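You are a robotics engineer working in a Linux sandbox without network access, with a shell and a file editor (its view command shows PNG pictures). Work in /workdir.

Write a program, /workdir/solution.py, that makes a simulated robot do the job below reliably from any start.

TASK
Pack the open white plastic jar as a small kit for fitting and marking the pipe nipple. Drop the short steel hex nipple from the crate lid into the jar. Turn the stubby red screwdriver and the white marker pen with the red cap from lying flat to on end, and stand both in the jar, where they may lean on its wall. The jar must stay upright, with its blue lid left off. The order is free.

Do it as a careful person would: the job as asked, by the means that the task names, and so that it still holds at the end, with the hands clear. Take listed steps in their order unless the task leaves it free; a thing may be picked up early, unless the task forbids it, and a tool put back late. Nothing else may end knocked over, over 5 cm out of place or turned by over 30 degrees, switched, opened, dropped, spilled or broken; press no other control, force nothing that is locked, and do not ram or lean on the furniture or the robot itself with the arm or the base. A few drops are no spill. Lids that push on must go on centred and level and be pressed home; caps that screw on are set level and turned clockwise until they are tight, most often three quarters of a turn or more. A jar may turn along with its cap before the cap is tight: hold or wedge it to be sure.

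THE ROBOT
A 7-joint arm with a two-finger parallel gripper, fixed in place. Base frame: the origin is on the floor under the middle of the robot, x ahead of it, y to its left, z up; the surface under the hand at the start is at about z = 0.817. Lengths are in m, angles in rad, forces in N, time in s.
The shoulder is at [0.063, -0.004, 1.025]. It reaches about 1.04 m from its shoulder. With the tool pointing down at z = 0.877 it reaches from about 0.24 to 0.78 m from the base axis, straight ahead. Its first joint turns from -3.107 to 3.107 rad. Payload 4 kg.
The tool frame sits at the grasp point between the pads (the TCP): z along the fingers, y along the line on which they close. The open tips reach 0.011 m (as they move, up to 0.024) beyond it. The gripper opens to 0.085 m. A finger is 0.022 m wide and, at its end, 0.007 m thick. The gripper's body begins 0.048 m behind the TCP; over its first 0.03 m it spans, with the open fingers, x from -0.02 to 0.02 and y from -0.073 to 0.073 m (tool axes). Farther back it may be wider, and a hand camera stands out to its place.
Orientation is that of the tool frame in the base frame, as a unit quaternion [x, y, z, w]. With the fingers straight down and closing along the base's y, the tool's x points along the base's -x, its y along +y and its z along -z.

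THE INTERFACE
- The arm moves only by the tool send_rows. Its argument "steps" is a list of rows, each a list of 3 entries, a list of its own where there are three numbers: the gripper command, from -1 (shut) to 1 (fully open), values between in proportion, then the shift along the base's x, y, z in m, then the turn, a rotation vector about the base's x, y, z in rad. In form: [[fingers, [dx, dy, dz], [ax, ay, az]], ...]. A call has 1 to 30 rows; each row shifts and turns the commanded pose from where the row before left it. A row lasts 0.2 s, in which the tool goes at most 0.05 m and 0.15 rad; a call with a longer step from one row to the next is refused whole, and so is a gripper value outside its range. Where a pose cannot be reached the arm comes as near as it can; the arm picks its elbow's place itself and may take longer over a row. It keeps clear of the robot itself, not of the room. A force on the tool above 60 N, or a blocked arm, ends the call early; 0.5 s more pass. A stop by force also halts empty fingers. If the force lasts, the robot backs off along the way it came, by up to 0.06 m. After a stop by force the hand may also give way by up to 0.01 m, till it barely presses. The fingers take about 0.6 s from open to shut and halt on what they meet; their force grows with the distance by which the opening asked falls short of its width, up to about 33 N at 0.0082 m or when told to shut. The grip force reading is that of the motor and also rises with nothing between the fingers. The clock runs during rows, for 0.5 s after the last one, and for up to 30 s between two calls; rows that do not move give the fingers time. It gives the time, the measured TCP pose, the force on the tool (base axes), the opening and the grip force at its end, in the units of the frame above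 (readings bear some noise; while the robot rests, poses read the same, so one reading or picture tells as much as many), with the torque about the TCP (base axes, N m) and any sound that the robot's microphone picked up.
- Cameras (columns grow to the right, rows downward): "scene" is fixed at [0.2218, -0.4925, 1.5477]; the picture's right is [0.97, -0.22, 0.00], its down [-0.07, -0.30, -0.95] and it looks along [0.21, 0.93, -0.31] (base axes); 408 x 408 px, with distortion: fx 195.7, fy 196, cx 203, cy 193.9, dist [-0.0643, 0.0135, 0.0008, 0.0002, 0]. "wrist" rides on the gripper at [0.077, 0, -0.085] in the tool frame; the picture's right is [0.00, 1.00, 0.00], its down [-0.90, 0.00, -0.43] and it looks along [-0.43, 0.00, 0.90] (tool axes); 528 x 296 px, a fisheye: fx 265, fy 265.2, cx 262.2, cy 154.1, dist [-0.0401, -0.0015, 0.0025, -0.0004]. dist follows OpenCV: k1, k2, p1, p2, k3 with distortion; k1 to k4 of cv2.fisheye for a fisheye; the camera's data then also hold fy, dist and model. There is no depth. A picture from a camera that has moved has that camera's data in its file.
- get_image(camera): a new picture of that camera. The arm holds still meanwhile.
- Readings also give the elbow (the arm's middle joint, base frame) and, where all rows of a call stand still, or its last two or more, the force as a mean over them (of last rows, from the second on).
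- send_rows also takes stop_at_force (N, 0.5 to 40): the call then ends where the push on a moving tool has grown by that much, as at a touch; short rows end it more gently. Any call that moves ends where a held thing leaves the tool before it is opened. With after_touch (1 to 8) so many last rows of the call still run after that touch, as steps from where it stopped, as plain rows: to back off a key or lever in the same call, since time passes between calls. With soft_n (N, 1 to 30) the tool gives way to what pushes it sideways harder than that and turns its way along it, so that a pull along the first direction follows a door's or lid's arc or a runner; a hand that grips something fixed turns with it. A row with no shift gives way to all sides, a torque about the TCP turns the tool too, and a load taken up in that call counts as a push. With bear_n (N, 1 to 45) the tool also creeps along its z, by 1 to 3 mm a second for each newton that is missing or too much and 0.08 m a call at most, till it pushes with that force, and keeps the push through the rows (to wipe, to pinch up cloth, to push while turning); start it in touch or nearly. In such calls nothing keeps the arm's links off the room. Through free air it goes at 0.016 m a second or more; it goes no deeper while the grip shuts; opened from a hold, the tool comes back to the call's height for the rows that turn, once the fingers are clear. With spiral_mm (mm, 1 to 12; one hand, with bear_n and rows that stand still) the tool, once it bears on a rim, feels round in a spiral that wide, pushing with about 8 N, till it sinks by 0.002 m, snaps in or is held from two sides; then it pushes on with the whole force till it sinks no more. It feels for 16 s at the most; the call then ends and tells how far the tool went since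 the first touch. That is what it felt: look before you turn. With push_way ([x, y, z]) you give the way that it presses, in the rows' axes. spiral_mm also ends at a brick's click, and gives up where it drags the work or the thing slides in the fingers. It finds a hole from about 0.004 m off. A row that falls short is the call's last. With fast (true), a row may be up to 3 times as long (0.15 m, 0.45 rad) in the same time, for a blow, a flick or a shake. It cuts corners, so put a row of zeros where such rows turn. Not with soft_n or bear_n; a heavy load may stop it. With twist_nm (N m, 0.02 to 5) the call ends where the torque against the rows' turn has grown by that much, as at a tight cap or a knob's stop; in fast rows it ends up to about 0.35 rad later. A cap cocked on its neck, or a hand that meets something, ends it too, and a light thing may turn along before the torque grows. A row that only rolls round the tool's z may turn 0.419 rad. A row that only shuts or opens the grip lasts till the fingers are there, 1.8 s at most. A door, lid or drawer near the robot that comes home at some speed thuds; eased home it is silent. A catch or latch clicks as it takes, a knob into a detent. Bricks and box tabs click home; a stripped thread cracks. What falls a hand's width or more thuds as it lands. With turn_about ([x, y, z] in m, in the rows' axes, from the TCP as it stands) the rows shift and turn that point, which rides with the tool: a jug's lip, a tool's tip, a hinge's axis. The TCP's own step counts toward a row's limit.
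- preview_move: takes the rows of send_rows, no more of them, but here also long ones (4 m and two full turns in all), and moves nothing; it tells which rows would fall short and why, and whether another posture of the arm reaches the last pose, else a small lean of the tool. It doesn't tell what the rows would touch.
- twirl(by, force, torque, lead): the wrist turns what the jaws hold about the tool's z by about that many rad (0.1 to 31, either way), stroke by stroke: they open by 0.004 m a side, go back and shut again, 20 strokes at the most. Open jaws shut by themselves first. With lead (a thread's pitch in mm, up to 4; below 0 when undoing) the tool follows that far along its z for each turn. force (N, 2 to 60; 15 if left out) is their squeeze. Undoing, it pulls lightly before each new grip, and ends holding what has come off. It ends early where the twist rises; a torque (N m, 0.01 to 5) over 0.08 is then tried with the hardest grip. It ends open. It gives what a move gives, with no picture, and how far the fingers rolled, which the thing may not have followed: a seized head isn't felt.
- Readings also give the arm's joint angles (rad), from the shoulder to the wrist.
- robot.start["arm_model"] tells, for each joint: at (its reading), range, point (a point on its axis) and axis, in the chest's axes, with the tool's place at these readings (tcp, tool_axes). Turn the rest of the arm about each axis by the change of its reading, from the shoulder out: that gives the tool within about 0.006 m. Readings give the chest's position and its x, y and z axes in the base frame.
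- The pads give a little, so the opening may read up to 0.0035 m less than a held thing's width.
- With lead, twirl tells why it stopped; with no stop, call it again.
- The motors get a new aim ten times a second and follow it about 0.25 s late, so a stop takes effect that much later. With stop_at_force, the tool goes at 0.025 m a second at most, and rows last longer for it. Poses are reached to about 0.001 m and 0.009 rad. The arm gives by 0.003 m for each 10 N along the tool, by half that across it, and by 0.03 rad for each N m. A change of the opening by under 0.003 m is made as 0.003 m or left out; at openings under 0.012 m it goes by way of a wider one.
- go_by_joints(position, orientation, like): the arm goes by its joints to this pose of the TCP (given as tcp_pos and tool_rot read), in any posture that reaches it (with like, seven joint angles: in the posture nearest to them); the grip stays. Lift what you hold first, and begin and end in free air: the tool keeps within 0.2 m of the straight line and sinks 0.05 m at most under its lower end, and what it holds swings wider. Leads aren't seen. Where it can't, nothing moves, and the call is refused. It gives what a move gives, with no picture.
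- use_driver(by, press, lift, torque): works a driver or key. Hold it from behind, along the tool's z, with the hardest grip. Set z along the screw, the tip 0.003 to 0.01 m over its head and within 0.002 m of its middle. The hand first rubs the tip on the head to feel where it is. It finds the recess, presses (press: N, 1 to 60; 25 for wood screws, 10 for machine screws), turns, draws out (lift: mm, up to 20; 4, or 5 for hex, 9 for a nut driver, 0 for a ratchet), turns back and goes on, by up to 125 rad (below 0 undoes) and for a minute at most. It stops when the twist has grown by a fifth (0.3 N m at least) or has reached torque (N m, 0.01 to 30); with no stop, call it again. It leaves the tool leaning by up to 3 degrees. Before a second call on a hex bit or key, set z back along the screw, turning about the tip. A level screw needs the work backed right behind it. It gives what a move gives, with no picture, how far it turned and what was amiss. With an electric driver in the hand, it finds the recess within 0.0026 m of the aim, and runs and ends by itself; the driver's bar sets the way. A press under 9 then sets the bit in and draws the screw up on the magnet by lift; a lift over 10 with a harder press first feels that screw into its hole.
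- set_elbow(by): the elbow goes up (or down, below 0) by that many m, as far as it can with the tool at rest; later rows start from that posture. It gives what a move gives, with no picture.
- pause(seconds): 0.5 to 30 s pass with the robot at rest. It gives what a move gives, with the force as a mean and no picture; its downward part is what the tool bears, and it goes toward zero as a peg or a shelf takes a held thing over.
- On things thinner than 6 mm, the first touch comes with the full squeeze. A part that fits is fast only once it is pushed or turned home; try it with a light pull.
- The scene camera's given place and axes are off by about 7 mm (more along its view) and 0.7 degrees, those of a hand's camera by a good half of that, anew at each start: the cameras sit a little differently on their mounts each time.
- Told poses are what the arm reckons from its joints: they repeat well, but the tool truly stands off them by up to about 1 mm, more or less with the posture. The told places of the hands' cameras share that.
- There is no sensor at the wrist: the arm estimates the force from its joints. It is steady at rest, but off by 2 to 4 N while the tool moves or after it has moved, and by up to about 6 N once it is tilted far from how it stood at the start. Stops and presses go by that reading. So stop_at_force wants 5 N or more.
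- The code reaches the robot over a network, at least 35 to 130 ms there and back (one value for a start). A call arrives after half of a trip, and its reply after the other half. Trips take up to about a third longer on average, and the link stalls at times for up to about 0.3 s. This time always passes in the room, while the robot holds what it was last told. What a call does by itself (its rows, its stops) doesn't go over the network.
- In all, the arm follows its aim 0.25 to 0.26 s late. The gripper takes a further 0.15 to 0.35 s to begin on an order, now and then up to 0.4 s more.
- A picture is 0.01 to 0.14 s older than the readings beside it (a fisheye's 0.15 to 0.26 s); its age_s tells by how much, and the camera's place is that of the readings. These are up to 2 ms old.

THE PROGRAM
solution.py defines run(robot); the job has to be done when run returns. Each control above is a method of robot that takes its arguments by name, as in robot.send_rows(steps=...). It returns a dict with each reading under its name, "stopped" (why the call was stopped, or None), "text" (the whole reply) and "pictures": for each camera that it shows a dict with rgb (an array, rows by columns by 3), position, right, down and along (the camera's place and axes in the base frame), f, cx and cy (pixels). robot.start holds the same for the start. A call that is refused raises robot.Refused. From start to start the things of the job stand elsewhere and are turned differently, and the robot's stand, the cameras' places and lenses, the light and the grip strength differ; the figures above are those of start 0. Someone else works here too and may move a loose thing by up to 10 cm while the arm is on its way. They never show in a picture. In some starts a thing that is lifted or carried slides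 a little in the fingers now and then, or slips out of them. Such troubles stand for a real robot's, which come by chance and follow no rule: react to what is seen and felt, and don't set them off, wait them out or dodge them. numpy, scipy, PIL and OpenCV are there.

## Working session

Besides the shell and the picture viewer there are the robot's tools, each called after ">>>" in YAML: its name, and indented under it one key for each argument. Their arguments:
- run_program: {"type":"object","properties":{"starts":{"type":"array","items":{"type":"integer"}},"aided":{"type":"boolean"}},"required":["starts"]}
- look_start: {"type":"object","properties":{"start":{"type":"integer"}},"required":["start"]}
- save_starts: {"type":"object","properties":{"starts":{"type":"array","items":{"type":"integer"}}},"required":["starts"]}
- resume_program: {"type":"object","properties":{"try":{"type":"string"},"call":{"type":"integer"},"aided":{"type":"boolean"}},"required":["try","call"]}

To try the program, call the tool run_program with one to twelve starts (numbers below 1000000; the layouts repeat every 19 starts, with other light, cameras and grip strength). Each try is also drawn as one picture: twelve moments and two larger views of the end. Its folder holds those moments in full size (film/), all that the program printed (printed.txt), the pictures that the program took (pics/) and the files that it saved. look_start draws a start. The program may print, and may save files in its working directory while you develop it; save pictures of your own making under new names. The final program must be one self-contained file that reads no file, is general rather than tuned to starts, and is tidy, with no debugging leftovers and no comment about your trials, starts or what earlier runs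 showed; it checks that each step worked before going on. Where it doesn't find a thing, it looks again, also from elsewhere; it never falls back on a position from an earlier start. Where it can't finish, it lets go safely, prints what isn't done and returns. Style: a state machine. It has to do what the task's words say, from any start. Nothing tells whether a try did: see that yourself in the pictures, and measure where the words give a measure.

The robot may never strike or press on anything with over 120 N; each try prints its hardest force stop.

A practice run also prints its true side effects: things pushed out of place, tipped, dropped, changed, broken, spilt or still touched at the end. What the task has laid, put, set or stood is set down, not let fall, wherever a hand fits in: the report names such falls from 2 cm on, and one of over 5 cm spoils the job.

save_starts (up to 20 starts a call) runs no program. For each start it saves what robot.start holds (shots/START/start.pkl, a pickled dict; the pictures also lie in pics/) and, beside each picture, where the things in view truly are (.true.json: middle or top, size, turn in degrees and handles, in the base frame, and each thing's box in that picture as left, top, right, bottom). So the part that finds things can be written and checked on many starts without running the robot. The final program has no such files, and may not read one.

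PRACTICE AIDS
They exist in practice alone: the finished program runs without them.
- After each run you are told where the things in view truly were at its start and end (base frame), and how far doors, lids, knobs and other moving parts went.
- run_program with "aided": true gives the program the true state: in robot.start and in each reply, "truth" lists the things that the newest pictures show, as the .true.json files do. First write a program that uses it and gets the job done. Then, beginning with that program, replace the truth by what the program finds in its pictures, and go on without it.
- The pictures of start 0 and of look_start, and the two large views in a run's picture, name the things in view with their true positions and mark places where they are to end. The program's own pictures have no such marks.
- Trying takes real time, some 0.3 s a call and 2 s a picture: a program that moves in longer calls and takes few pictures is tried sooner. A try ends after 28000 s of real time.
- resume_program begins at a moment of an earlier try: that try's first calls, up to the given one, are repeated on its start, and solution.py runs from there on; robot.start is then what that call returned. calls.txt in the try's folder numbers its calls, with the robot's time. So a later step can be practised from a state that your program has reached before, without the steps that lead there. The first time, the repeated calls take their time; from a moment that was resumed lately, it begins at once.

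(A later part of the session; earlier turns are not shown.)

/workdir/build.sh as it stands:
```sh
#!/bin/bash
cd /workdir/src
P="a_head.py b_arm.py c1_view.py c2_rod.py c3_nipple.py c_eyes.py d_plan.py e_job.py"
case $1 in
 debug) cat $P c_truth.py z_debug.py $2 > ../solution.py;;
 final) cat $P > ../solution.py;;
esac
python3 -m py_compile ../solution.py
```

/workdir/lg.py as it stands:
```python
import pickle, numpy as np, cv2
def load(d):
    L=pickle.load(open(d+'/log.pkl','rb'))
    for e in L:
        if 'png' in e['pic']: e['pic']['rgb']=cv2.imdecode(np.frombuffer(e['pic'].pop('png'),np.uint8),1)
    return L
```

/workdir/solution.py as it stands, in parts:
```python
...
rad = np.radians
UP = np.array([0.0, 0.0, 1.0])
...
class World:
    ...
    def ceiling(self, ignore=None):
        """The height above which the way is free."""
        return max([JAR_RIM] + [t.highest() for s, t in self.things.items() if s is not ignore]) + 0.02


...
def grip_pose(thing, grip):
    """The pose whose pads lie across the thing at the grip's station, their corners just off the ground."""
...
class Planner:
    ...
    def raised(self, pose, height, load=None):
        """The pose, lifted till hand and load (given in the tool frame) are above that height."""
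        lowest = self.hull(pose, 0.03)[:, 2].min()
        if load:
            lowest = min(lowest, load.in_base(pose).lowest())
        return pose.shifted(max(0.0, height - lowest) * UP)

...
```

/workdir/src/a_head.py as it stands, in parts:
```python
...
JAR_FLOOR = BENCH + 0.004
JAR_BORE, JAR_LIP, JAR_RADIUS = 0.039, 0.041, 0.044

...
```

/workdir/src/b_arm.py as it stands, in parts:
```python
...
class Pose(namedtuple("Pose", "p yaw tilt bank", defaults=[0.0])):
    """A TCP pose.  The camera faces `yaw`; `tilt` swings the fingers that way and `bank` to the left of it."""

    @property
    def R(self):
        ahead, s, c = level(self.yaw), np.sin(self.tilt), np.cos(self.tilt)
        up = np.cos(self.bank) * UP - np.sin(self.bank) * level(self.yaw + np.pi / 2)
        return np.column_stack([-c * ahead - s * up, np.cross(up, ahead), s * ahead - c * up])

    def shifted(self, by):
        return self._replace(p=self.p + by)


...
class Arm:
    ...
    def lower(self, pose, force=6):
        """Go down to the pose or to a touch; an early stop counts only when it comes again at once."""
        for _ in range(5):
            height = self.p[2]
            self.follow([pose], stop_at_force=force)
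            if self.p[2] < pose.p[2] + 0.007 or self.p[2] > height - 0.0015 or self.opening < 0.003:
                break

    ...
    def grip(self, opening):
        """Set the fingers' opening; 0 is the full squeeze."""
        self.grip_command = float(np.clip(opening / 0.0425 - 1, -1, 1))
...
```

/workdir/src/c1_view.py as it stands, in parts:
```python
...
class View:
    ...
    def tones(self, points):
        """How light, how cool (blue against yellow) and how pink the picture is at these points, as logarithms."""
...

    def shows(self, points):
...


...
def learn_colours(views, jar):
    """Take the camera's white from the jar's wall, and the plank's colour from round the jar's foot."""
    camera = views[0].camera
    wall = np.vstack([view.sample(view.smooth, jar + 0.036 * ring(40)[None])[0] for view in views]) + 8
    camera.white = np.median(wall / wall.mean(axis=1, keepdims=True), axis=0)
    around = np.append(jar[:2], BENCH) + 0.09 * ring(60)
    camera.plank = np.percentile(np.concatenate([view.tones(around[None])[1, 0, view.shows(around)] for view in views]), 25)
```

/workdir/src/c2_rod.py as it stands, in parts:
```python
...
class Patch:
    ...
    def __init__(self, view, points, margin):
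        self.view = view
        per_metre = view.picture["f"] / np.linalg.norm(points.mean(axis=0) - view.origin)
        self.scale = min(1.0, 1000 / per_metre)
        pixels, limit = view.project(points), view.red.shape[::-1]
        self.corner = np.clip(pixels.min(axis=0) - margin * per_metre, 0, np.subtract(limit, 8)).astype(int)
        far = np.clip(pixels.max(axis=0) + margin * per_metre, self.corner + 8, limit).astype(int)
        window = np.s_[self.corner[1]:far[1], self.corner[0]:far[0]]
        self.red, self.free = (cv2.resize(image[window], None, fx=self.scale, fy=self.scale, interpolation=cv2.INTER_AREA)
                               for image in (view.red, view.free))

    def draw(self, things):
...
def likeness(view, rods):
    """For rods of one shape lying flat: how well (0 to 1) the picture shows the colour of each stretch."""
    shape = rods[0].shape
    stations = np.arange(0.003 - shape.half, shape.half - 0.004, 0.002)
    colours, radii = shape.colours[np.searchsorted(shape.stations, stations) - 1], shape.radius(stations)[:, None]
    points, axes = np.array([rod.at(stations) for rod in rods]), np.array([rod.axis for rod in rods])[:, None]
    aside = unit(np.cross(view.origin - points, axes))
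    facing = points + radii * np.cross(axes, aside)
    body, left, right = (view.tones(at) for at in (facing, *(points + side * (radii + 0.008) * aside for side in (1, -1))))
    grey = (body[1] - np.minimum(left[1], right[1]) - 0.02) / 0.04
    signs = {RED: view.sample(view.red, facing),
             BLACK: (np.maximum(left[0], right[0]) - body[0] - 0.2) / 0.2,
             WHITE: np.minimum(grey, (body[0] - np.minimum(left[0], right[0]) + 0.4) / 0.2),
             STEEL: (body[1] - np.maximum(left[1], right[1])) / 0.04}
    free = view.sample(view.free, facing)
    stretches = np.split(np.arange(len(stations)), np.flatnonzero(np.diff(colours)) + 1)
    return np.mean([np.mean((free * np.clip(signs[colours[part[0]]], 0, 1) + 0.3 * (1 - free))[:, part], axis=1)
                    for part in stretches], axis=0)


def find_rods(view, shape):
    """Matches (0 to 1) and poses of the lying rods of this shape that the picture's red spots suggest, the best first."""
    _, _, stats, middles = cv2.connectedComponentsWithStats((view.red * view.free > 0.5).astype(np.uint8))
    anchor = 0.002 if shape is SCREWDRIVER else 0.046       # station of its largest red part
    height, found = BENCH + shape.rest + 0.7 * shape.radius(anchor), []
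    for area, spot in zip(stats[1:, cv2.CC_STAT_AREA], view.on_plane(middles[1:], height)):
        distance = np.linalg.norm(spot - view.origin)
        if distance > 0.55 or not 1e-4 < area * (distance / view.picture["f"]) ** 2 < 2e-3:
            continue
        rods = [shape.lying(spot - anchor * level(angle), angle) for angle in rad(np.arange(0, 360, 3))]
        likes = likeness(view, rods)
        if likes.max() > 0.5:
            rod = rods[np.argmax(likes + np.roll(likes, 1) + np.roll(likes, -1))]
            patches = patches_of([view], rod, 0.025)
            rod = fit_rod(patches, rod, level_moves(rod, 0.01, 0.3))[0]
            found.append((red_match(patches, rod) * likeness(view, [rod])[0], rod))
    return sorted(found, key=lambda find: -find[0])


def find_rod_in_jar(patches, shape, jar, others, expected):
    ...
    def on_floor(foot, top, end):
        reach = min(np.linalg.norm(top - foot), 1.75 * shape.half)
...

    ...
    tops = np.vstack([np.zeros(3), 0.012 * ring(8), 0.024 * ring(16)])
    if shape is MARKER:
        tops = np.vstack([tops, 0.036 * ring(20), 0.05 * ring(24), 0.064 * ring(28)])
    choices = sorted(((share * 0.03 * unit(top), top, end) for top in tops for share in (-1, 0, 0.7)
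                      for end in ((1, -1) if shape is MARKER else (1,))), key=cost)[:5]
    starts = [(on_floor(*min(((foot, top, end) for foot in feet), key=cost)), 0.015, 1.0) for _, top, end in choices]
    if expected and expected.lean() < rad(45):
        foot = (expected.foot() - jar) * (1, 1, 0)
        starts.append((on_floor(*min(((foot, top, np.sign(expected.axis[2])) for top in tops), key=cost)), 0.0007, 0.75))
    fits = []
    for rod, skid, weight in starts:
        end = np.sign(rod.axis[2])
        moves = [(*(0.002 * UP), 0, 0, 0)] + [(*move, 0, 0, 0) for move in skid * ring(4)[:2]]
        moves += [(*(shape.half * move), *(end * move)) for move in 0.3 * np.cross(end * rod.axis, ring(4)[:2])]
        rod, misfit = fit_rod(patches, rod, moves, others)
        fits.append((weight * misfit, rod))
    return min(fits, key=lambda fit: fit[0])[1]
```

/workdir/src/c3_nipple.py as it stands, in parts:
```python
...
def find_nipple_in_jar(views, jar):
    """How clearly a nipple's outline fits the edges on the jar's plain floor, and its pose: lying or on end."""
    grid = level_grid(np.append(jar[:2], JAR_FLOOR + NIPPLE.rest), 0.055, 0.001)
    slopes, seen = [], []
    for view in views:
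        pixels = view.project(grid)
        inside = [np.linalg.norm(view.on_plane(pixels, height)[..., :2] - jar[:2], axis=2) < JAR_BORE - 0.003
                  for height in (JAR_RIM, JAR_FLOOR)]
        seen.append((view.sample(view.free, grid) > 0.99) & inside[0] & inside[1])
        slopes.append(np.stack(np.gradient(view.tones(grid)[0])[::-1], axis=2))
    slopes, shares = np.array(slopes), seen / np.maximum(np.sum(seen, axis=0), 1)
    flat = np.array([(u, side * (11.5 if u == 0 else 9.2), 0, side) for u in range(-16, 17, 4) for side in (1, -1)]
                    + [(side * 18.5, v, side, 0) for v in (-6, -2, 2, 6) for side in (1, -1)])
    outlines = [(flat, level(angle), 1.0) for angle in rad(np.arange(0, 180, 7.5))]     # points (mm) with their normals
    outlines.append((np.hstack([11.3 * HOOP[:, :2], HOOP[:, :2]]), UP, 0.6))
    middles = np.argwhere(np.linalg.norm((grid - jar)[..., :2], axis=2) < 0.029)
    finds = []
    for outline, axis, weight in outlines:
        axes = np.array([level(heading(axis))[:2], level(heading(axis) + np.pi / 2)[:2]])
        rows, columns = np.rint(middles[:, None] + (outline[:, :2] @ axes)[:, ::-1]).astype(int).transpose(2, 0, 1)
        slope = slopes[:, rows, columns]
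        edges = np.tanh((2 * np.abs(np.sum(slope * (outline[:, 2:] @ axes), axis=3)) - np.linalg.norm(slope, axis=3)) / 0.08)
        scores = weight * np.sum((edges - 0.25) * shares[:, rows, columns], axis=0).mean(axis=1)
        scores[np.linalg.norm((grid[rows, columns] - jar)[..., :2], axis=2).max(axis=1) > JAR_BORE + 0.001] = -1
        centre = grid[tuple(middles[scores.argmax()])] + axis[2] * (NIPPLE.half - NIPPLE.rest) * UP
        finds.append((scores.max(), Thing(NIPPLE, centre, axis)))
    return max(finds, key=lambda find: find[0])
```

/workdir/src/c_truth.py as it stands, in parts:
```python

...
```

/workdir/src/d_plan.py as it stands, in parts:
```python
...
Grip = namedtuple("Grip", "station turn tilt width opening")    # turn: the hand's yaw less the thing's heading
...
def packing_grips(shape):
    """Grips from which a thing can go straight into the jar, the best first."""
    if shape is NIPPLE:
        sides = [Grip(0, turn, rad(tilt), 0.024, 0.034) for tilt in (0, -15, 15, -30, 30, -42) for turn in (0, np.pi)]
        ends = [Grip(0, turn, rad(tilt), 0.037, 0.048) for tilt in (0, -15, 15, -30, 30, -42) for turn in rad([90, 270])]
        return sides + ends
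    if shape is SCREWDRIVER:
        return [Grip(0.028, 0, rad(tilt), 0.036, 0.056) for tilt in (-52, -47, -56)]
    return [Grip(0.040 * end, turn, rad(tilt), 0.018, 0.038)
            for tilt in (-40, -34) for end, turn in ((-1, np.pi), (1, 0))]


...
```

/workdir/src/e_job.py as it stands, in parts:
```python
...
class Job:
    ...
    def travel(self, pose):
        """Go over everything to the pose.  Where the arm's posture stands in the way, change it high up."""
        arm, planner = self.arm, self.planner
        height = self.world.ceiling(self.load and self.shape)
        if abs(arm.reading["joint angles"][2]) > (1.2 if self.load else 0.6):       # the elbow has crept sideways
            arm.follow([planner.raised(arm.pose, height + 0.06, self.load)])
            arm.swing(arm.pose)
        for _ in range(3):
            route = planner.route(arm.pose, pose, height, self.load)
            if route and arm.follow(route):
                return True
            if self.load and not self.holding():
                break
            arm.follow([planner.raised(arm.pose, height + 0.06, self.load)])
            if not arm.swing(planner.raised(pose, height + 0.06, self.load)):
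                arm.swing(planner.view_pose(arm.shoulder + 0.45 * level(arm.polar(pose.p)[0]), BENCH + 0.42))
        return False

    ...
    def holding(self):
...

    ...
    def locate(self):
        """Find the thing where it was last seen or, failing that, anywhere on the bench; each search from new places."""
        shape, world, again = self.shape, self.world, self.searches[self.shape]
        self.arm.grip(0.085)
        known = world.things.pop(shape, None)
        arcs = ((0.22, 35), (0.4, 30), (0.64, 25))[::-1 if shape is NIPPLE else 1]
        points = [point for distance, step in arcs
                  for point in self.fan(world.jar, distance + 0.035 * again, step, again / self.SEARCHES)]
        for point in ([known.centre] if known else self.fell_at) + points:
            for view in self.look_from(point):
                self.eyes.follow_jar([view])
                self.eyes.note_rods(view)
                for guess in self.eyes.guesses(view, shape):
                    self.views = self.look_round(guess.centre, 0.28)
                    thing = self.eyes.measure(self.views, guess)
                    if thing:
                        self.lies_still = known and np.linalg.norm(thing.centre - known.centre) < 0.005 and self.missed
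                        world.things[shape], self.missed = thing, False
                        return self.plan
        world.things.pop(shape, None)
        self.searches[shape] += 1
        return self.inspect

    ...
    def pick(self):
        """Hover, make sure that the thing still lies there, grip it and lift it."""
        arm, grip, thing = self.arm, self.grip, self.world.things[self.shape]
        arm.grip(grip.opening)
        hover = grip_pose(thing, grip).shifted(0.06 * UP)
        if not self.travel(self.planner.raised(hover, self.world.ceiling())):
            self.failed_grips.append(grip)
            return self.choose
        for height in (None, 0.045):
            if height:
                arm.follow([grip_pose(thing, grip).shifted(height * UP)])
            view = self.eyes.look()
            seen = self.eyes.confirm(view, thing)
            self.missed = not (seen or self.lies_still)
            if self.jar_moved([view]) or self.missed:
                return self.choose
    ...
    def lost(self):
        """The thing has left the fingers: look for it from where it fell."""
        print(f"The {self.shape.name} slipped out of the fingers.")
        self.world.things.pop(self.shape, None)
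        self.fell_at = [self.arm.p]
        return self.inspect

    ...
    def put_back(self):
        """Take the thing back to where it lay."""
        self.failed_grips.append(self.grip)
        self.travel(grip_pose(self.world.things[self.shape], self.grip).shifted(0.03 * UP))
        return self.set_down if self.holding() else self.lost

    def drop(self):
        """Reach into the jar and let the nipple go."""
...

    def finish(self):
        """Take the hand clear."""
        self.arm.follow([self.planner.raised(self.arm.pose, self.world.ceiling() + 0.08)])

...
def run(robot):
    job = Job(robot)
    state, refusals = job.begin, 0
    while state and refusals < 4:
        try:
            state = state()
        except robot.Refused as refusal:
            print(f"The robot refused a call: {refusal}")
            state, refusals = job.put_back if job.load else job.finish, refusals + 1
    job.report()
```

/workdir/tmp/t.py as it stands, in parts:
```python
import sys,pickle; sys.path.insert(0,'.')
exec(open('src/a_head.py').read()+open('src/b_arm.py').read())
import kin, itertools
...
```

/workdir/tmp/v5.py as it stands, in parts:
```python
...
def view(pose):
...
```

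```bash
cd /workdir && cut -c1-200 runs/022_start32/printed.txt | head -5; cat > tmp/v6.py <<'E'
from lg import *
import sys
for e in load(sys.argv[1]):
    if int(sys.argv[2])<=e['call']<=int(sys.argv[3]): print(e['call'],e['state'],e['reading']['joint angles'],e['reading']['elbow'],e['reading']['tcp_pos'])
E
python3 tmp/v6.py runs/021_start32 100 160
```

```text
start [3.06, -0.574, 1.62, 1.726, 0.719, 1.599, 0.641] [0.283, -0.006, 1.3822] [0.33, 0.2468, 1.0351] 0.0347 None er); short by 0.01 m and 0.052 rad) joints allow a turn about the tool's z of: [3.665,
elbow [3.058, -0.572, 1.62, 1.726, 0.719, 1.599, 0.642] [0.2828, -0.007, 1.3821] [0.3302, 0.2467, 1.0351] 0.0347 None , 0.642] elbow: [0.2828, -0.007, 1.3821] out of reach, approached as far as the ar
elbow [3.058, -0.572, 1.62, 1.726, 0.719, 1.599, 0.642] [0.2828, -0.007, 1.3821] [0.3302, 0.2467, 1.0351] 0.0347 None , 0.642] elbow: [0.2828, -0.007, 1.3821] out of reach, approached as far as the ar
Not packed: nipple, screwdriver, marker.

100 locate [1.037, -0.185, 0.443, 2.243, 0.199, 0.641, -0.216] [0.0268, -0.068, 1.4389] [0.3587, 0.1647, 1.0071]
102 locate [1.101, -0.096, 0.443, 2.25, 0.11, 0.548, -0.11] [0.048, -0.036, 1.4441] [0.3527, 0.2089, 0.9881]
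104 locate [0.979, -0.272, 0.353, 2.377, 0.246, 0.597, -0.281] [0.003, -0.0958, 1.4311] [0.3192, 0.1462, 0.9875]
106 locate [0.969, -0.105, 0.531, 2.258, 0.117, 0.536, -0.113] [0.042, -0.0368, 1.444] [0.3911, 0.1408, 0.9875]
109 pick [2.016, -1.159, 1.587, 2.082, 0.363, 0.826, 1.204] [0.2348, -0.341, 1.199] [0.3919, 0.1475, 0.9487]
111 pick [2.056, -1.257, 1.73, 2.119, 0.48, 0.733, 1.244] [0.2569, -0.3459, 1.161] [0.3926, 0.1479, 0.8855]
118 carry [2.859, -0.518, 1.735, 1.641, 0.515, 1.426, 0.911] [0.2581, -0.0439, 1.3929] [0.3715, 0.2468, 1.0428]
136 locate [-0.63, -0.244, -0.887, 2.213, -0.456, 0.696, 0.527] [-0.031, 0.0569, 1.4319] [0.359, 0.1674, 1.0067]
140 locate [0.534, -0.075, -0.086, 2.241, -0.012, 0.539, 0.012] [0.035, -0.0209, 1.4441] [0.35, 0.2108, 0.9871]
142 locate [0.482, -0.25, -0.012, 2.374, -0.035, 0.579, 0.058] [-0.03, -0.0529, 1.4329] [0.3164, 0.1459, 0.9873]
144 locate [0.415, -0.079, 0.012, 2.246, -0.005, 0.538, 0.005] [0.032, -0.0179, 1.4439] [0.3883, 0.1428, 0.9873]
147 pick [0.206, 0.449, 0.565, 2.084, -0.974, 1.354, 2.611] [0.243, 0.0319, 1.402] [0.3902, 0.148, 0.95]
149 pick [0.169, 0.606, 0.529, 2.136, -1.073, 1.283, 2.806] [0.3, 0.0349, 1.369] [0.3893, 0.1487, 0.887]
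155 carry [1.03, 0.23, 0.456, 1.634, -0.103, 1.3, 1.538] [0.1159, 0.082, 1.434] [0.3707, 0.2473, 1.0399]
157 carry [1.541, 0.29, 0.377, 1.82, 0.405, 1.337, 0.955] [0.0699, 0.122, 1.4269] [0.29, 0.2442, 1.0094]
```

```bash
cd /workdir && cat > tmp/v7.py <<'E'
import pickle,glob,numpy as np
Q={}
for d in sorted(glob.glob('runs/01[789]*')+glob.glob('runs/021*')):
    L=pickle.load(open(d+'/log.pkl','rb'))
    for e in L:
        if 'joint angles' in e['reading']: Q.setdefault((e['state'],e['shape']),[]).append((abs(e['reading']['joint angles'][2]),e['reading']['elbow'][2]))
for k,v in Q.items():
    v=np.array(v); print(k,len(v),np.percentile(v[:,0],[50,75,90,97,100]).round(2),'lowest elbow',v[:,1].min())
E
python3 tmp/v7.py
```

```text
('survey', None) 95 [0.09 0.22 0.3  0.52 0.89] lowest elbow 1.3639
('calibrate', None) 155 [0.28 0.5  0.96 1.32 1.62] lowest elbow 1.168
('locate', 'nipple') 229 [0.13 0.26 0.47 0.78 1.  ] lowest elbow 1.223
('pick', 'nipple') 66 [0.35 0.46 0.52 0.76 0.83] lowest elbow 1.2068
('carry', 'nipple') 54 [0.47 0.56 0.61 0.96 1.  ] lowest elbow 1.3759
('drop', 'nipple') 27 [0.46 0.54 0.6  0.89 0.91] lowest elbow 1.3859
('inspect', 'nipple') 117 [0.15 0.34 0.47 0.56 0.62] lowest elbow 1.375
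('locate', 'screwdriver') 257 [0.18 0.3  0.45 0.71 0.99] lowest elbow 1.3538
('pick', 'screwdriver') 110 [0.26 0.61 1.03 1.79 1.96] lowest elbow 1.1429
('carry', 'screwdriver') 55 [0.39 0.82 0.97 1.38 2.16] lowest elbow 1.37
('stand', 'screwdriver') 27 [0.37 0.71 0.84 1.02 1.02] lowest elbow 1.3389
('inspect', 'screwdriver') 117 [0.17 0.28 0.39 0.54 2.28] lowest elbow 1.373
('locate', 'marker') 168 [0.15 0.3  0.41 0.54 0.95] lowest elbow 1.4008
('pick', 'marker') 84 [0.51 0.75 0.83 0.93 1.04] lowest elbow 1.2071
('carry', 'marker') 60 [0.54 0.79 0.9  1.07 1.13] lowest elbow 1.372
('stand', 'marker') 29 [0.55 0.74 0.85 0.95 1.01] lowest elbow 1.348
('inspect', 'marker') 108 [0.23 0.32 0.4  0.52 0.59] lowest elbow 1.3801
```

```bash
cd /workdir && python3 - <<'E'
p='src/e_job.py'; s=open(p).read()
def rep(a,b):
    global s
    assert s.count(a)==1,(s.count(a),a); s=s.replace(a,b)
rep('''        if abs(arm.reading["joint angles"][2]) > (1.2 if self.load else 0.6):       # the elbow has crept sideways
''','''        if arm.elbow_drift > (1.2 if self.load else 0.6):
''')
rep('''        hover = grip_pose(thing, grip).shifted(0.06 * UP)
        if not self.travel(self.planner.raised(hover, self.world.ceiling())):
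            self.failed_grips.append(grip)
''','''        hover = self.planner.raised(grip_pose(thing, grip).shifted(0.06 * UP), self.world.ceiling())
        arrived = self.travel(hover)
        if arm.elbow_drift > 1.1:       # setting out anew brings the elbow up while the hand is still empty
            arrived = self.travel(hover)
        if not arrived:
            self.failed_grips.append(grip)
''')
rep('''    def finish(self):
''','''    def recover(self):
        """After a refused call or a fit that broke down: put back what is held, and take the step up anew."""
        if self.load:
            return self.put_back
        return self.choose if self.shape else self.survey

    def finish(self):
''')
rep('''    state, refusals = job.begin, 0
    while state and refusals < 4:
        try:
            state = state()
        except robot.Refused as refusal:
            print(f"The robot refused a call: {refusal}")
            state, refusals = job.put_back if job.load else job.finish, refusals + 1
''','''    state, faults = job.begin, 0
    while state and faults < 10:
        try:
            state = state()
        except (robot.Refused, ValueError, cv2.error) as fault:
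            print(f"The step '{state.__name__}' failed: {fault}")
            state, faults = job.recover, faults + 1
''')
open(p,'w').write(s)
p='src/b_arm.py'; s=open(p).read()
rep('''    @property
    def pose(self):
''','''    @property
    def elbow_drift(self):
        """How far (rad) the elbow has crept sideways from straight up."""
        return abs(self.reading["joint angles"][2])

    @property
    def pose(self):
''')
open(p,'w').write(s)
E
./build.sh final; awk 'length>120{print FILENAME": "FNR": "length}' src/[a-e]*.py; python3 -m pyflakes solution.py 2>&1 | head; python3 -m pycodestyle --max-line-length=120 solution.py 2>&1 | head; wc solution.py
```

```text
src/c1_view.py: 182: 124
src/c2_rod.py: 18: 122
src/c2_rod.py: 99: 123
src/c2_rod.py: 112: 122
src/c2_rod.py: 152: 121
src/c3_nipple.py: 90: 125
src/c_truth.py: 13: 128
src/d_plan.py: 72: 121
src/e_job.py: 138: 121
python3.13: No module named pyflakes
python3.13: No module named pycodestyle
 1490  8852 75747 solution.py
```

```bash
cd /workdir && python3 - <<'E'
def edit(p,pairs):
    s=open(p).read()
    for a,b in pairs:
        assert s.count(a)==1,(p,s.count(a),a); s=s.replace(a,b)
    open(p,'w').write(s)
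edit('src/c1_view.py',[('''    camera.plank = np.percentile(np.concatenate([view.tones(around[None])[1, 0, view.shows(around)] for view in views]), 25)
''','''    cool = np.concatenate([view.tones(around[None])[1, 0, view.shows(around)] for view in views])
    camera.plank = np.percentile(cool, 25)
''')])
edit('src/c2_rod.py',[('''        self.red, self.free = (cv2.resize(image[window], None, fx=self.scale, fy=self.scale, interpolation=cv2.INTER_AREA)
                               for image in (view.red, view.free))
''','''        self.red, self.free = (cv2.resize(image[window], None, fx=self.scale, fy=self.scale,
                                          interpolation=cv2.INTER_AREA) for image in (view.red, view.free))
'''),
('''    body, left, right = (view.tones(at) for at in (facing, *(points + side * (radii + 0.008) * aside for side in (1, -1))))
''','''    body = view.tones(facing)
    left, right = (view.tones(points + side * (radii + 0.008) * aside) for side in (1, -1))
'''),
('''    """Matches (0 to 1) and poses of the lying rods of this shape that the picture's red spots suggest, the best first."""
''','''    """Matches (0 to 1) and poses of lying rods of this shape at the picture's red spots, the best first."""
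'''),
('''        starts.append((on_floor(*min(((foot, top, np.sign(expected.axis[2])) for top in tops), key=cost)), 0.0007, 0.75))
''','''        choice = min(((foot, top, np.sign(expected.axis[2])) for top in tops), key=cost)
        starts.append((on_floor(*choice), 0.0007, 0.75))
''')])
edit('src/c3_nipple.py',[('''        edges = np.tanh((2 * np.abs(np.sum(slope * (outline[:, 2:] @ axes), axis=3)) - np.linalg.norm(slope, axis=3)) / 0.08)
''','''        square_on = np.abs(np.sum(slope * (outline[:, 2:] @ axes), axis=3))
        edges = np.tanh((2 * square_on - np.linalg.norm(slope, axis=3)) / 0.08)
''')])
edit('src/d_plan.py',[('''        sides = [Grip(0, turn, rad(tilt), 0.024, 0.034) for tilt in (0, -15, 15, -30, 30, -42) for turn in (0, np.pi)]
        ends = [Grip(0, turn, rad(tilt), 0.037, 0.048) for tilt in (0, -15, 15, -30, 30, -42) for turn in rad([90, 270])]
''','''        tilts = rad([0, -15, 15, -30, 30, -42])
        sides = [Grip(0, turn, tilt, 0.024, 0.034) for tilt in tilts for turn in rad([0, 180])]
        ends = [Grip(0, turn, tilt, 0.037, 0.048) for tilt in tilts for turn in rad([90, 270])]
''')])
edit('src/e_job.py',[('''        """Find the thing where it was last seen or, failing that, anywhere on the bench; each search from new places."""
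''','''        """Find the thing where it was last seen or else anywhere on the bench, each time from other places."""
'''),
('''        """The thing has left the fingers: look for it from where it fell."""
''','''        """The grip has failed: put the thing back if it still hangs in the fingers, else look where it fell."""
        self.arm.grip(0)
        if not self.arm.is_empty:
            return self.put_back
'''),
('''        return self.set_down if self.holding() else self.lost

    def drop''','''        return self.lost if self.arm.is_empty else self.set_down

    def drop''')])
edit('src/b_arm.py',[('''    @property
    def elbow_drift(self):
''','''    @property
    def is_empty(self):
        return self.opening < 0.003

    @property
    def elbow_drift(self):
'''),('''or self.opening < 0.003:
                break''','''or self.is_empty:
                break''')])
E
awk 'length>120{print FILENAME": "FNR": "length}' src/[a-e]*.py; ./build.sh final; cat > tmp/unused.py <<'E'
import ast,re,collections
s=open('solution.py').read(); t=ast.parse(s)
names=collections.Counter(re.findall(r'[A-Za-z_]\w*',s))
for n in ast.walk(t):
    if isinstance(n,(ast.FunctionDef,ast.ClassDef)) and names[n.name]<2: print('unused',n.name)
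    if isinstance(n,ast.FunctionDef):
        st={x.id for x in ast.walk(n) if isinstance(x,ast.Name) and isinstance(x.ctx,ast.Store)}|{a.arg for a in n.args.args}
        ld={x.id for x in ast.walk(n) if isinstance(x,ast.Name) and isinstance(x.ctx,ast.Load)}
        if st-ld-{'_','self'}: print(n.name,'unused locals',st-ld-{'_','self'})
for n in t.body:
    if isinstance(n,ast.Assign):
        for x in ast.walk(n):
            if isinstance(x,ast.Name) and isinstance(x.ctx,ast.Store) and names[x.id]<2: print('unused const',x.id)
for a in set(re.findall(r'self\.(\w+)',s)):
    if len(re.findall(r'\.%s\b'%a,s))<2 and names[a]<2: print('attr once',a)
E
python3 tmp/unused.py
```

```text
src/c_truth.py: 13: 128
find_rim unused locals {'vote'}
unused const JAR_LIP
```

```bash
cd /workdir && sed -i 's/^JAR_BORE, JAR_LIP, JAR_RADIUS = 0.039, 0.041, 0.044/JAR_BORE, JAR_RADIUS = 0.039, 0.044/' src/a_head.py && grep -n JAR_LIP src/*.py; ./build.sh debug
```

```text
(no output)
```

>>> run_program:
  starts: [26,40,41,42,43,46,47,48,49,50,51,52]
  aided: true

```text
start 26: the program ran to its end; ended at 307 s after 178 calls; force stops 0; side effects: none; picture: runs/023_start26/film.png
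truly, at the start (base frame, m): steel hex nipple middle [0.682, 0.231, 0.81], turned 88.0 degrees; white parts jar middle [0.291, 0.243, 0.861], turned -67.0 degrees; stubby screwdriver middle [0.279, -0.113, 0.833], turned -3.0 degrees; marker pen middle [0.411, 0.42, 0.826], turned -90.0 degrees; 53 mm O-ring middle [0.566, 0.233, 0.804], turned -90.0 degrees; 45 mm O-ring middle [0.574, 0.246, 0.808], turned -90.0 degrees; marker cap middle [0.359, 0.419, 0.825], turned -90.0 degrees; flat flange gasket middle [0.567, 0.235, 0.801], turned -90.0 degrees; o-ring bag middle [0.595, 0.235, 0.804]; 28 x 50 x 5 mm rod seal middle [0.578, 0.347, 0.804], turned -90.0 degrees; 46 mm O-ring middle [0.599, 0.349, 0.815], turned -91.0 degrees; 28 x 50 x 7 mm rod seal middle [0.596, 0.343, 0.81], turned -90.0 degrees; small o-ring bag middle [0.62, 0.235, 0.802]; grey rubber washer middle [0.584, 0.345, 0.801], turned -90.0 degrees; rod seal bag middle [0.596, 0.337, 0.805]; 64 mm O-ring middle [0.571, 0.427, 0.817], turned -90.0 degrees
truly, at the end (base frame, m): steel hex nipple middle [0.276, 0.219, 0.831], turned -116.0 degrees; white parts jar middle [0.286, 0.239, 0.861], turned -68.0 degrees; stubby screwdriver middle [0.294, 0.233, 0.869], turned 129.0 degrees; marker pen middle [0.275, 0.248, 0.882], turned -159.0 degrees; marker cap middle [0.274, 0.247, 0.934], turned -159.0 degrees; 53 mm O-ring middle [0.566, 0.233, 0.804], turned -90.0 degrees; flat flange gasket middle [0.567, 0.235, 0.801], turned -90.0 degrees; 45 mm O-ring middle [0.574, 0.246, 0.808], turned -90.0 degrees; 9 x 16 x 3.5 mm stem seal middle [0.572, 0.241, 0.803], turned -90.0 degrees; o-ring bag middle [0.595, 0.235, 0.804]; 28 x 50 x 5 mm rod seal middle [0.578, 0.347, 0.804], turned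 -90.0 degrees; 14 mm O-ring middle [0.614, 0.22, 0.802], turned -90.0 degrees; grey rubber washer middle [0.584, 0.345, 0.801], turned -90.0 degrees; 28 x 50 x 7 mm rod seal middle [0.596, 0.343, 0.81], turned -90.0 degrees; small o-ring bag middle [0.62, 0.235, 0.802]; 46 mm O-ring middle [0.599, 0.349, 0.815], turned -91.0 degrees
.6] 1} {mar err [-0.3, 2.9, 2.0] 1}
[178 306s cpu0.0] finish 
All three things are in the jar.



                                                                                                                                                                                                                                                                                                                                                                                                                                                                                                                                                                                                                                                                                                                                                                                                                                                                                                                                                                                                                                                                                                                                                                                                                                                                                                                                                                                                                                                                                                                                                                                                                                                                                                                                                                                                                                                                                                                                                                                                                                              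                                                                                                                                                                                                                                                                                                                                                                                                                                                  .

start 40: the program ran to its end; ended at 208 s after 131 calls; force stops 0; side effects: none; picture: runs/023_start40/film.png
truly, at the start (base frame, m): steel hex nipple middle [0.732, 0.282, 0.81], turned 88.0 degrees; white parts jar middle [0.321, 0.272, 0.861], turned 75.0 degrees; stubby screwdriver middle [0.509, 0.218, 0.833], turned 132.0 degrees; marker pen middle [0.461, 0.47, 0.826], turned -90.0 degrees
truly, at the end (base frame, m): steel hex nipple middle [0.293, 0.266, 0.839], turned 49.0 degrees; white parts jar middle [0.315, 0.27, 0.861], turned 75.0 degrees; stubby screwdriver middle [0.324, 0.268, 0.869], turned 160.0 degrees; marker pen middle [0.308, 0.283, 0.882], turned -160.0 degrees; marker cap middle [0.307, 0.283, 0.934], turned -160.0 degrees; 53 mm O-ring middle [0.616, 0.283, 0.804], turned -90.0 degrees; flat flange gasket middle [0.616, 0.285, 0.801], turned -90.0 degrees; 45 mm O-ring middle [0.624, 0.296, 0.808], turned -90.0 degrees; 9 x 16 x 3.5 mm stem seal middle [0.622, 0.291, 0.803], turned -90.0 degrees; o-ring bag middle [0.645, 0.285, 0.804]; 14 mm O-ring middle [0.664, 0.285, 0.802], turned -90.0 degrees; 28 x 50 x 5 mm rod seal middle [0.628, 0.397, 0.804], turned -90.0 degrees; small o-ring bag middle [0.67, 0.285, 0.802]; grey rubber washer middle [0.634, 0.395, 0.801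], turned -90.0 degrees; 14 mm O-ring middle [0.677, 0.277, 0.803], turned -90.0 degrees; 28 x 50 x 7 mm rod seal middle [0.646, 0.394, 0.81], turned -90.0 degrees
1.1] 3} {mar err [0.9, 0.3, 2.3] 2}
[131 208s cpu0.0] finish 
All three things are in the jar.



                                                                                                                                                                                                                                                                                                                                                                                                                                                                                                                                                                                                                                                                                                                                                                                                                                                                                                                                                                                                                                                                                                                                                                                                                                                                                                                                                                                                                                                                                                                                                                                                                                                                                                                                                                                                                                                                                                                                                                                                                                                                                                                                                                                                                          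                                                                                                                                                                                                                                                                      .

start 41: the program ran to its end; ended at 234 s after 147 calls; force stops 0; side effects: none; picture: runs/023_start41/film.png
truly, at the start (base frame, m): steel hex nipple middle [0.682, 0.281, 0.81], turned 88.0 degrees; white parts jar middle [0.384, 0.264, 0.861], turned 14.0 degrees; stubby screwdriver middle [0.456, 0.142, 0.833], turned 39.0 degrees; marker pen middle [0.411, 0.47, 0.826], turned -90.0 degrees; adjustable spanner middle [0.59, 0.01, 0.808], turned -65.0 degrees; 53 mm O-ring middle [0.566, 0.283, 0.804], turned -90.0 degrees; flat flange gasket middle [0.567, 0.285, 0.801], turned -90.0 degrees; 45 mm O-ring middle [0.574, 0.296, 0.808], turned -90.0 degrees; o-ring bag middle [0.595, 0.285, 0.804]; small o-ring bag middle [0.62, 0.285, 0.802]; pressure switch middle [0.77, 0.0, 0.83], turned -90.0 degrees
truly, at the end (base frame, m): white parts jar middle [0.38, 0.261, 0.861], turned 13.0 degrees; stubby screwdriver middle [0.384, 0.253, 0.869], turned 117.0 degrees; marker pen middle [0.374, 0.274, 0.882], turned -161.0 degrees; marker cap middle [0.373, 0.274, 0.934], turned -161.0 degrees; 53 mm O-ring middle [0.566, 0.283, 0.804], turned -90.0 degrees; flat flange gasket middle [0.567, 0.285, 0.801], turned -90.0 degrees; 45 mm O-ring middle [0.574, 0.296, 0.808], turned -90.0 degrees; 9 x 16 x 3.5 mm stem seal middle [0.572, 0.291, 0.803], turned -90.0 degrees; o-ring bag middle [0.595, 0.285, 0.804]; 14 mm O-ring middle [0.614, 0.27, 0.802], turned -90.0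 degrees; small o-ring bag middle [0.62, 0.285, 0.802]; 14 mm O-ring middle [0.627, 0.277, 0.803], turned -90.0 degrees; 28 x 50 x 5 mm rod seal middle [0.578, 0.397, 0.804], turned -90.0 degrees; 28 x 50 x 7 mm rod seal middle [0.596, 0.393, 0.81], turned -90.0 degrees; 46 mm O-ring middle [0.599, 0.399, 0.815], turned -91.0 degrees; grey rubber washer middle [0.584, 0.395, 0.801], turned -90.0 degrees
0.5] 1} {mar err [1.0, 1.8, 2.1] 2}
[147 234s cpu0.0] finish 
All three things are in the jar.



                                                                                                                                                                                                                                                                                                                                                                                                                                                                                                                                                                                                                                                                                                                                                                                                                                                                                                                                                                                                                                                                                                                                                                                                                                                                                                                                                                                                                                                                                                                                                                                                                                                                                                                                                                                                                                                                                                                                                                       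                                                                                                                                                                                                                                                                                                                                                                                                                                                                                                                         .

start 42: the program ran to its end; ended at 816 s after 428 calls; force stops 0; side effects: none; picture: runs/023_start42/film.png
truly, at the start (base frame, m): steel hex nipple middle [0.682, 0.181, 0.81], turned 88.0 degrees; white parts jar middle [0.365, 0.227, 0.861], turned -97.0 degrees; stubby screwdriver middle [0.362, -0.182, 0.833], turned -127.0 degrees; marker pen middle [0.411, 0.37, 0.826], turned -90.0 degrees; marker cap middle [0.359, 0.369, 0.825], turned -90.0 degrees
truly, at the end (base frame, m): steel hex nipple middle [0.368, 0.255, 0.831], turned -85.0 degrees; white parts jar middle [0.368, 0.234, 0.861], turned -101.0 degrees; stubby screwdriver middle [0.621, -0.11, 0.819], turned -110.0 degrees; marker pen middle [0.371, 0.229, 0.882], turned -177.0 degrees; marker cap middle [0.37, 0.229, 0.934], turned -177.0 degrees; 53 mm O-ring middle [0.566, 0.183, 0.804], turned -90.0 degrees; 45 mm O-ring middle [0.574, 0.196, 0.808], turned -90.0 degrees; flat flange gasket middle [0.567, 0.185, 0.801], turned -90.0 degrees; 9 x 16 x 3.5 mm stem seal middle [0.572, 0.191, 0.803], turned -90.0 degrees; o-ring bag middle [0.595, 0.185, 0.804]; 28 x 50 x 5 mm rod seal middle [0.578, 0.297, 0.804], turned -90.0 degrees; 46 mm O-ring middle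 [0.599, 0.299, 0.815], turned -91.0 degrees; 28 x 50 x 7 mm rod seal middle [0.596, 0.293, 0.81], turned -90.0 degrees; grey rubber washer middle [0.584, 0.295, 0.801], turned -90.0 degrees; rod seal bag middle [0.596, 0.287, 0.804]; small o-ring bag middle [0.62, 0.185, 0.802]
truly, parts that move: press button slides from 0 (shut) to 6 (open) mm: -0 at the start, -0 to -0 on the way, -0 at the end; bronze bush slides from 0 (shut) to 12 (open) mm: 0 at the start, 0 to 0 on the way, 0 at the end; press ram slides from 0 (shut) to 60 (open) mm: -0 at the start, -0 to -0 on the way, -0 at the end; pressure knob turns from 0 (shut) to 270 (open) degrees: 0 at the start, 0 to 0 on the way, 0 at the end; air valve turns from 0 (shut) to 90 (open) degrees: -0 at the start, -0 to -0 on the way, -0 at the end
9, 0.1, 0.5] 3} {mar err [0.2, 0.4, 2.4] 2}
[380 816s cpu0.0] finish 
Not packed: screwdriver.



                                                                                                                                                                                                                                                                                                                                                                                                                                                                                                                                                                                                                                                                                                                                                                                                                                                                                                                                                                                                                                                                                                                                                                                                                                                                                                                                                                                                                                                                                                                                             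                                                                                                                                                                                                                                                                                                                                                                                                                                                                                                                                                                                                                                                                                                                                                                                                                                                                                                                                                   .

start 43: the program ran to its end; ended at 257 s after 166 calls; force stops 0; side effects: none; picture: runs/023_start43/film.png
truly, at the start (base frame, m): steel hex nipple middle [0.682, 0.231, 0.81], turned 88.0 degrees; white parts jar middle [0.282, 0.236, 0.861], turned -13.0 degrees; stubby screwdriver middle [0.501, 0.128, 0.833], turned 19.0 degrees; marker pen middle [0.411, 0.42, 0.826], turned -90.0 degrees; 53 mm O-ring middle [0.566, 0.233, 0.804], turned -90.0 degrees; flat flange gasket middle [0.567, 0.235, 0.801], turned -90.0 degrees; 45 mm O-ring middle [0.574, 0.246, 0.808], turned -90.0 degrees; o-ring bag middle [0.595, 0.235, 0.804]; marker cap middle [0.359, 0.419, 0.825], turned -90.0 degrees
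truly, at the end (base frame, m): steel hex nipple middle [0.269, 0.225, 0.831], turned -123.0 degrees; white parts jar middle [0.282, 0.235, 0.861], turned -13.0 degrees; stubby screwdriver middle [0.289, 0.227, 0.869], turned 123.0 degrees; marker pen middle [0.28, 0.248, 0.882], turned -159.0 degrees; marker cap middle [0.278, 0.248, 0.934], turned -159.0 degrees; 53 mm O-ring middle [0.566, 0.233, 0.804], turned -90.0 degrees; flat flange gasket middle [0.567, 0.235, 0.801], turned -90.0 degrees; 45 mm O-ring middle [0.574, 0.246, 0.808], turned -90.0 degrees; 9 x 16 x 3.5 mm stem seal middle [0.572, 0.241, 0.803], turned -90.0 degrees; o-ring bag middle [0.595, 0.235, 0.804]; 28 x 50 x 5 mm rod seal middle [0.578, 0.347, 0.804], turned -90.0 degrees; 14 mm O-ring middle [0.614, 0.235, 0.802], turned -90.0 degrees; grey rubber washer middle [0.584, 0.345, 0.801], turned -90.0 degrees; small o-ring bag middle [0.62, 0.235, 0.802]; 28 x 50 x 7 mm rod seal middle [0.596, 0.343, 0.81], turned -90.0 degrees; 46 mm O-ring middle [0.599, 0.349, 0.815], turned -91.0 degrees
.5] 2} {mar err [-0.3, 0.9, 2.4] 3}
[166 257s cpu0.0] finish 
All three things are in the jar.



                                                                                                                                                                                                                                                                                                                                                                                                                                                                                                                                                                                                                                                                                                                                                                                                                                                                                                                                                                                                                                                                                                                                                                                                                                                              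                                                                                                                                                                                                                                                                                                                                                                                                                                                                                                                                                                                                                                                                                                                                                                                                                                                                                                                                                                                                                                                                                                                                                                                                                                  .

start 46: the program ran to its end; ended at 270 s after 168 calls; force stops 0; side effects: none; picture: runs/023_start46/film.png
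truly, at the start (base frame, m): white parts jar middle [0.274, 0.28, 0.861], turned -63.0 degrees; stubby screwdriver middle [0.313, 0.072, 0.833], turned -54.0 degrees; marker pen middle [0.411, 0.42, 0.826], turned -90.0 degrees; adjustable spanner middle [0.59, -0.04, 0.808], turned -65.0 degrees
truly, at the end (base frame, m): steel hex nipple middle [0.262, 0.253, 0.831], turned -100.0 degrees; white parts jar middle [0.267, 0.276, 0.861], turned -62.0 degrees; stubby screwdriver middle [0.261, 0.283, 0.869], turned -45.0 degrees; marker cap middle [0.284, 0.275, 0.934], turned -158.0 degrees; 53 mm O-ring middle [0.566, 0.233, 0.804], turned -90.0 degrees; flat flange gasket middle [0.567, 0.235, 0.801], turned -90.0 degrees; 45 mm O-ring middle [0.574, 0.246, 0.808], turned -90.0 degrees; 9 x 16 x 3.5 mm stem seal middle [0.572, 0.241, 0.803], turned -90.0 degrees; 28 x 50 x 5 mm rod seal middle [0.578, 0.347, 0.804], turned -90.0 degrees; o-ring bag middle [0.595, 0.235, 0.804]; grey rubber washer middle [0.584, 0.345, 0.801], turned -90.0 degrees; 28 x 50 x 7 mm rod seal middle [0.596, 0.343, 0.81], turned -90.0 degrees; 46 mm O-ring middle [0.599, 0.349, 0.815], turned -91.0 degrees; rod seal bag middle [0.596, 0.337, 0.804]; 43 x 59 x 6.5 mm piston seal middle [0.565, 0.426, 0.812], turned -90.0 degrees; 64 mm O-ring middle [0.571, 0.427, 0.817], turned -90.0 degrees
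1.0] 2} {mar err [0.1, 2.3, 3.1] 1}
[168 270s cpu0.0] finish 
All three things are in the jar.



                                                                                                                                                                                                                                                                                                                                                                                                                                                                                                                                                                                                                                                                                                                                                                                                                                                                                                                                                                                                                                                                                                                                                                                                                                                                                                                                                                                                                                                                                                                                                                                                                                                                                                                                                                                                                                                                                                                                                                                                                                                                                                                                                                                                                                                                                                                                                                                              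                                                                                                  .

start 47: the program ran to its end; ended at 246 s after 164 calls; force stops 0; side effects: none; picture: runs/023_start47/film.png
truly, at the start (base frame, m): steel hex nipple middle [0.732, 0.231, 0.81], turned 88.0 degrees; white parts jar middle [0.351, 0.32, 0.861], turned 1.0 degrees; stubby screwdriver middle [0.513, 0.271, 0.833], turned 126.0 degrees; marker pen middle [0.461, 0.42, 0.826], turned -90.0 degrees; marker cap middle [0.409, 0.419, 0.825], turned -90.0 degrees
truly, at the end (base frame, m): steel hex nipple middle [0.319, 0.309, 0.839], turned 73.0 degrees; white parts jar middle [0.345, 0.32, 0.861], turned 1.0 degrees; stubby screwdriver middle [0.353, 0.315, 0.869], turned 140.0 degrees; marker pen middle [0.335, 0.331, 0.882], turned -158.0 degrees; marker cap middle [0.334, 0.33, 0.934], turned -158.0 degrees; 53 mm O-ring middle [0.616, 0.233, 0.804], turned -90.0 degrees; 45 mm O-ring middle [0.624, 0.246, 0.808], turned -90.0 degrees; flat flange gasket middle [0.617, 0.235, 0.801], turned -90.0 degrees; 9 x 16 x 3.5 mm stem seal middle [0.622, 0.241, 0.803], turned -90.0 degrees; 28 x 50 x 5 mm rod seal middle [0.628, 0.347, 0.804], turned -90.0 degrees; grey rubber washer middle [0.634, 0.345, 0.801], turned -90.0 degrees; 43 x 59 x 6.5 mm piston seal middle [0.615, 0.426, 0.812], turned -90.0 degrees; 46 mm O-ring middle [0.649, 0.349, 0.815], turned -91.0 degrees; 28 x 50 x 7 mm rod seal middle [0.646, 0.343, 0.81], turned -90.0 degrees; 64 mm O-ring middle [0.621, 0.427, 0.817], turned -90.0 degrees; o-ring bag middle [0.645, 0.235, 0.804]
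.3] 0} {mar err [-3.0, 1.3, 2.4] 2}
[164 246s cpu0.0] finish 
All three things are in the jar.



                                                                                                                                                                                                                                                                                                                                                                                                                                                                                                                                                                                                                                                                                                                                                                                                                                                                                                                                                                                                                                                                                                                                                                                                                                                                                                                                                                                                                                                                                                                                                                                                                                                                                                                                                                                                                                                                                                                                                                                                                                                                                                                                                                                                                                                                                                                                                                                              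                                                                                                  .

start 48: the program ran to its end; ended at 317 s after 192 calls; force stops 0; side effects: none; picture: runs/023_start48/film.png
truly, at the start (base frame, m): steel hex nipple middle [0.732, 0.231, 0.81], turned 88.0 degrees; white parts jar middle [0.317, 0.326, 0.861], turned -167.0 degrees; stubby screwdriver middle [0.47, 0.28, 0.833], turned -84.0 degrees; marker pen middle [0.461, 0.42, 0.826], turned -90.0 degrees; adjustable spanner middle [0.64, -0.04, 0.808], turned -65.0 degrees
truly, at the end (base frame, m): steel hex nipple middle [0.318, 0.305, 0.831], turned 125.0 degrees; white parts jar middle [0.307, 0.32, 0.861], turned -166.0 degrees; stubby screwdriver middle [0.31, 0.312, 0.869], turned 111.0 degrees; marker pen middle [0.294, 0.34, 0.882], turned 51.0 degrees; marker cap middle [0.294, 0.341, 0.934], turned 51.0 degrees; 53 mm O-ring middle [0.616, 0.233, 0.804], turned -90.0 degrees; 45 mm O-ring middle [0.624, 0.246, 0.808], turned -90.0 degrees; flat flange gasket middle [0.617, 0.235, 0.801], turned -90.0 degrees; 9 x 16 x 3.5 mm stem seal middle [0.622, 0.241, 0.803], turned -90.0 degrees; 28 x 50 x 5 mm rod seal middle [0.628, 0.347, 0.804], turned -90.0 degrees; 43 x 59 x 6.5 mm piston seal middle [0.615, 0.426, 0.812], turned -90.0 degrees; grey rubber washer middle [0.634, 0.345, 0.801], turned -90.0 degrees; 64 mm O-ring middle [0.621, 0.427, 0.817], turned -90.0 degrees; 46 mm O-ring middle [0.649, 0.349, 0.815], turned -91.0 degrees; 28 x 50 x 7 mm rod seal middle [0.646, 0.343, 0.81], turned -90.0 degrees; o-ring bag middle [0.645, 0.235, 0.804]
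.4] 0} {mar err [0.5, -2.5, 1.6] 1}
[192 317s cpu0.0] finish 
All three things are in the jar.



                                                                                                                                                                                                                                                                                                                                                                                                                                                                                                                                                                                                                                                                                                                                                                                                                                                                                                                                                                                                                                                                                                                                                                                                                                                                                                                                                                                                                                                                                                                                                                                                                                                                                                                                                                                                                                                                                                                                                                                                                                                                                                                                                                                                                                                                                                                                                                                              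                                                                                                  .

start 49: the program ran to its end; ended at 258 s after 156 calls; force stops 0; side effects: none; picture: runs/023_start49/film.png
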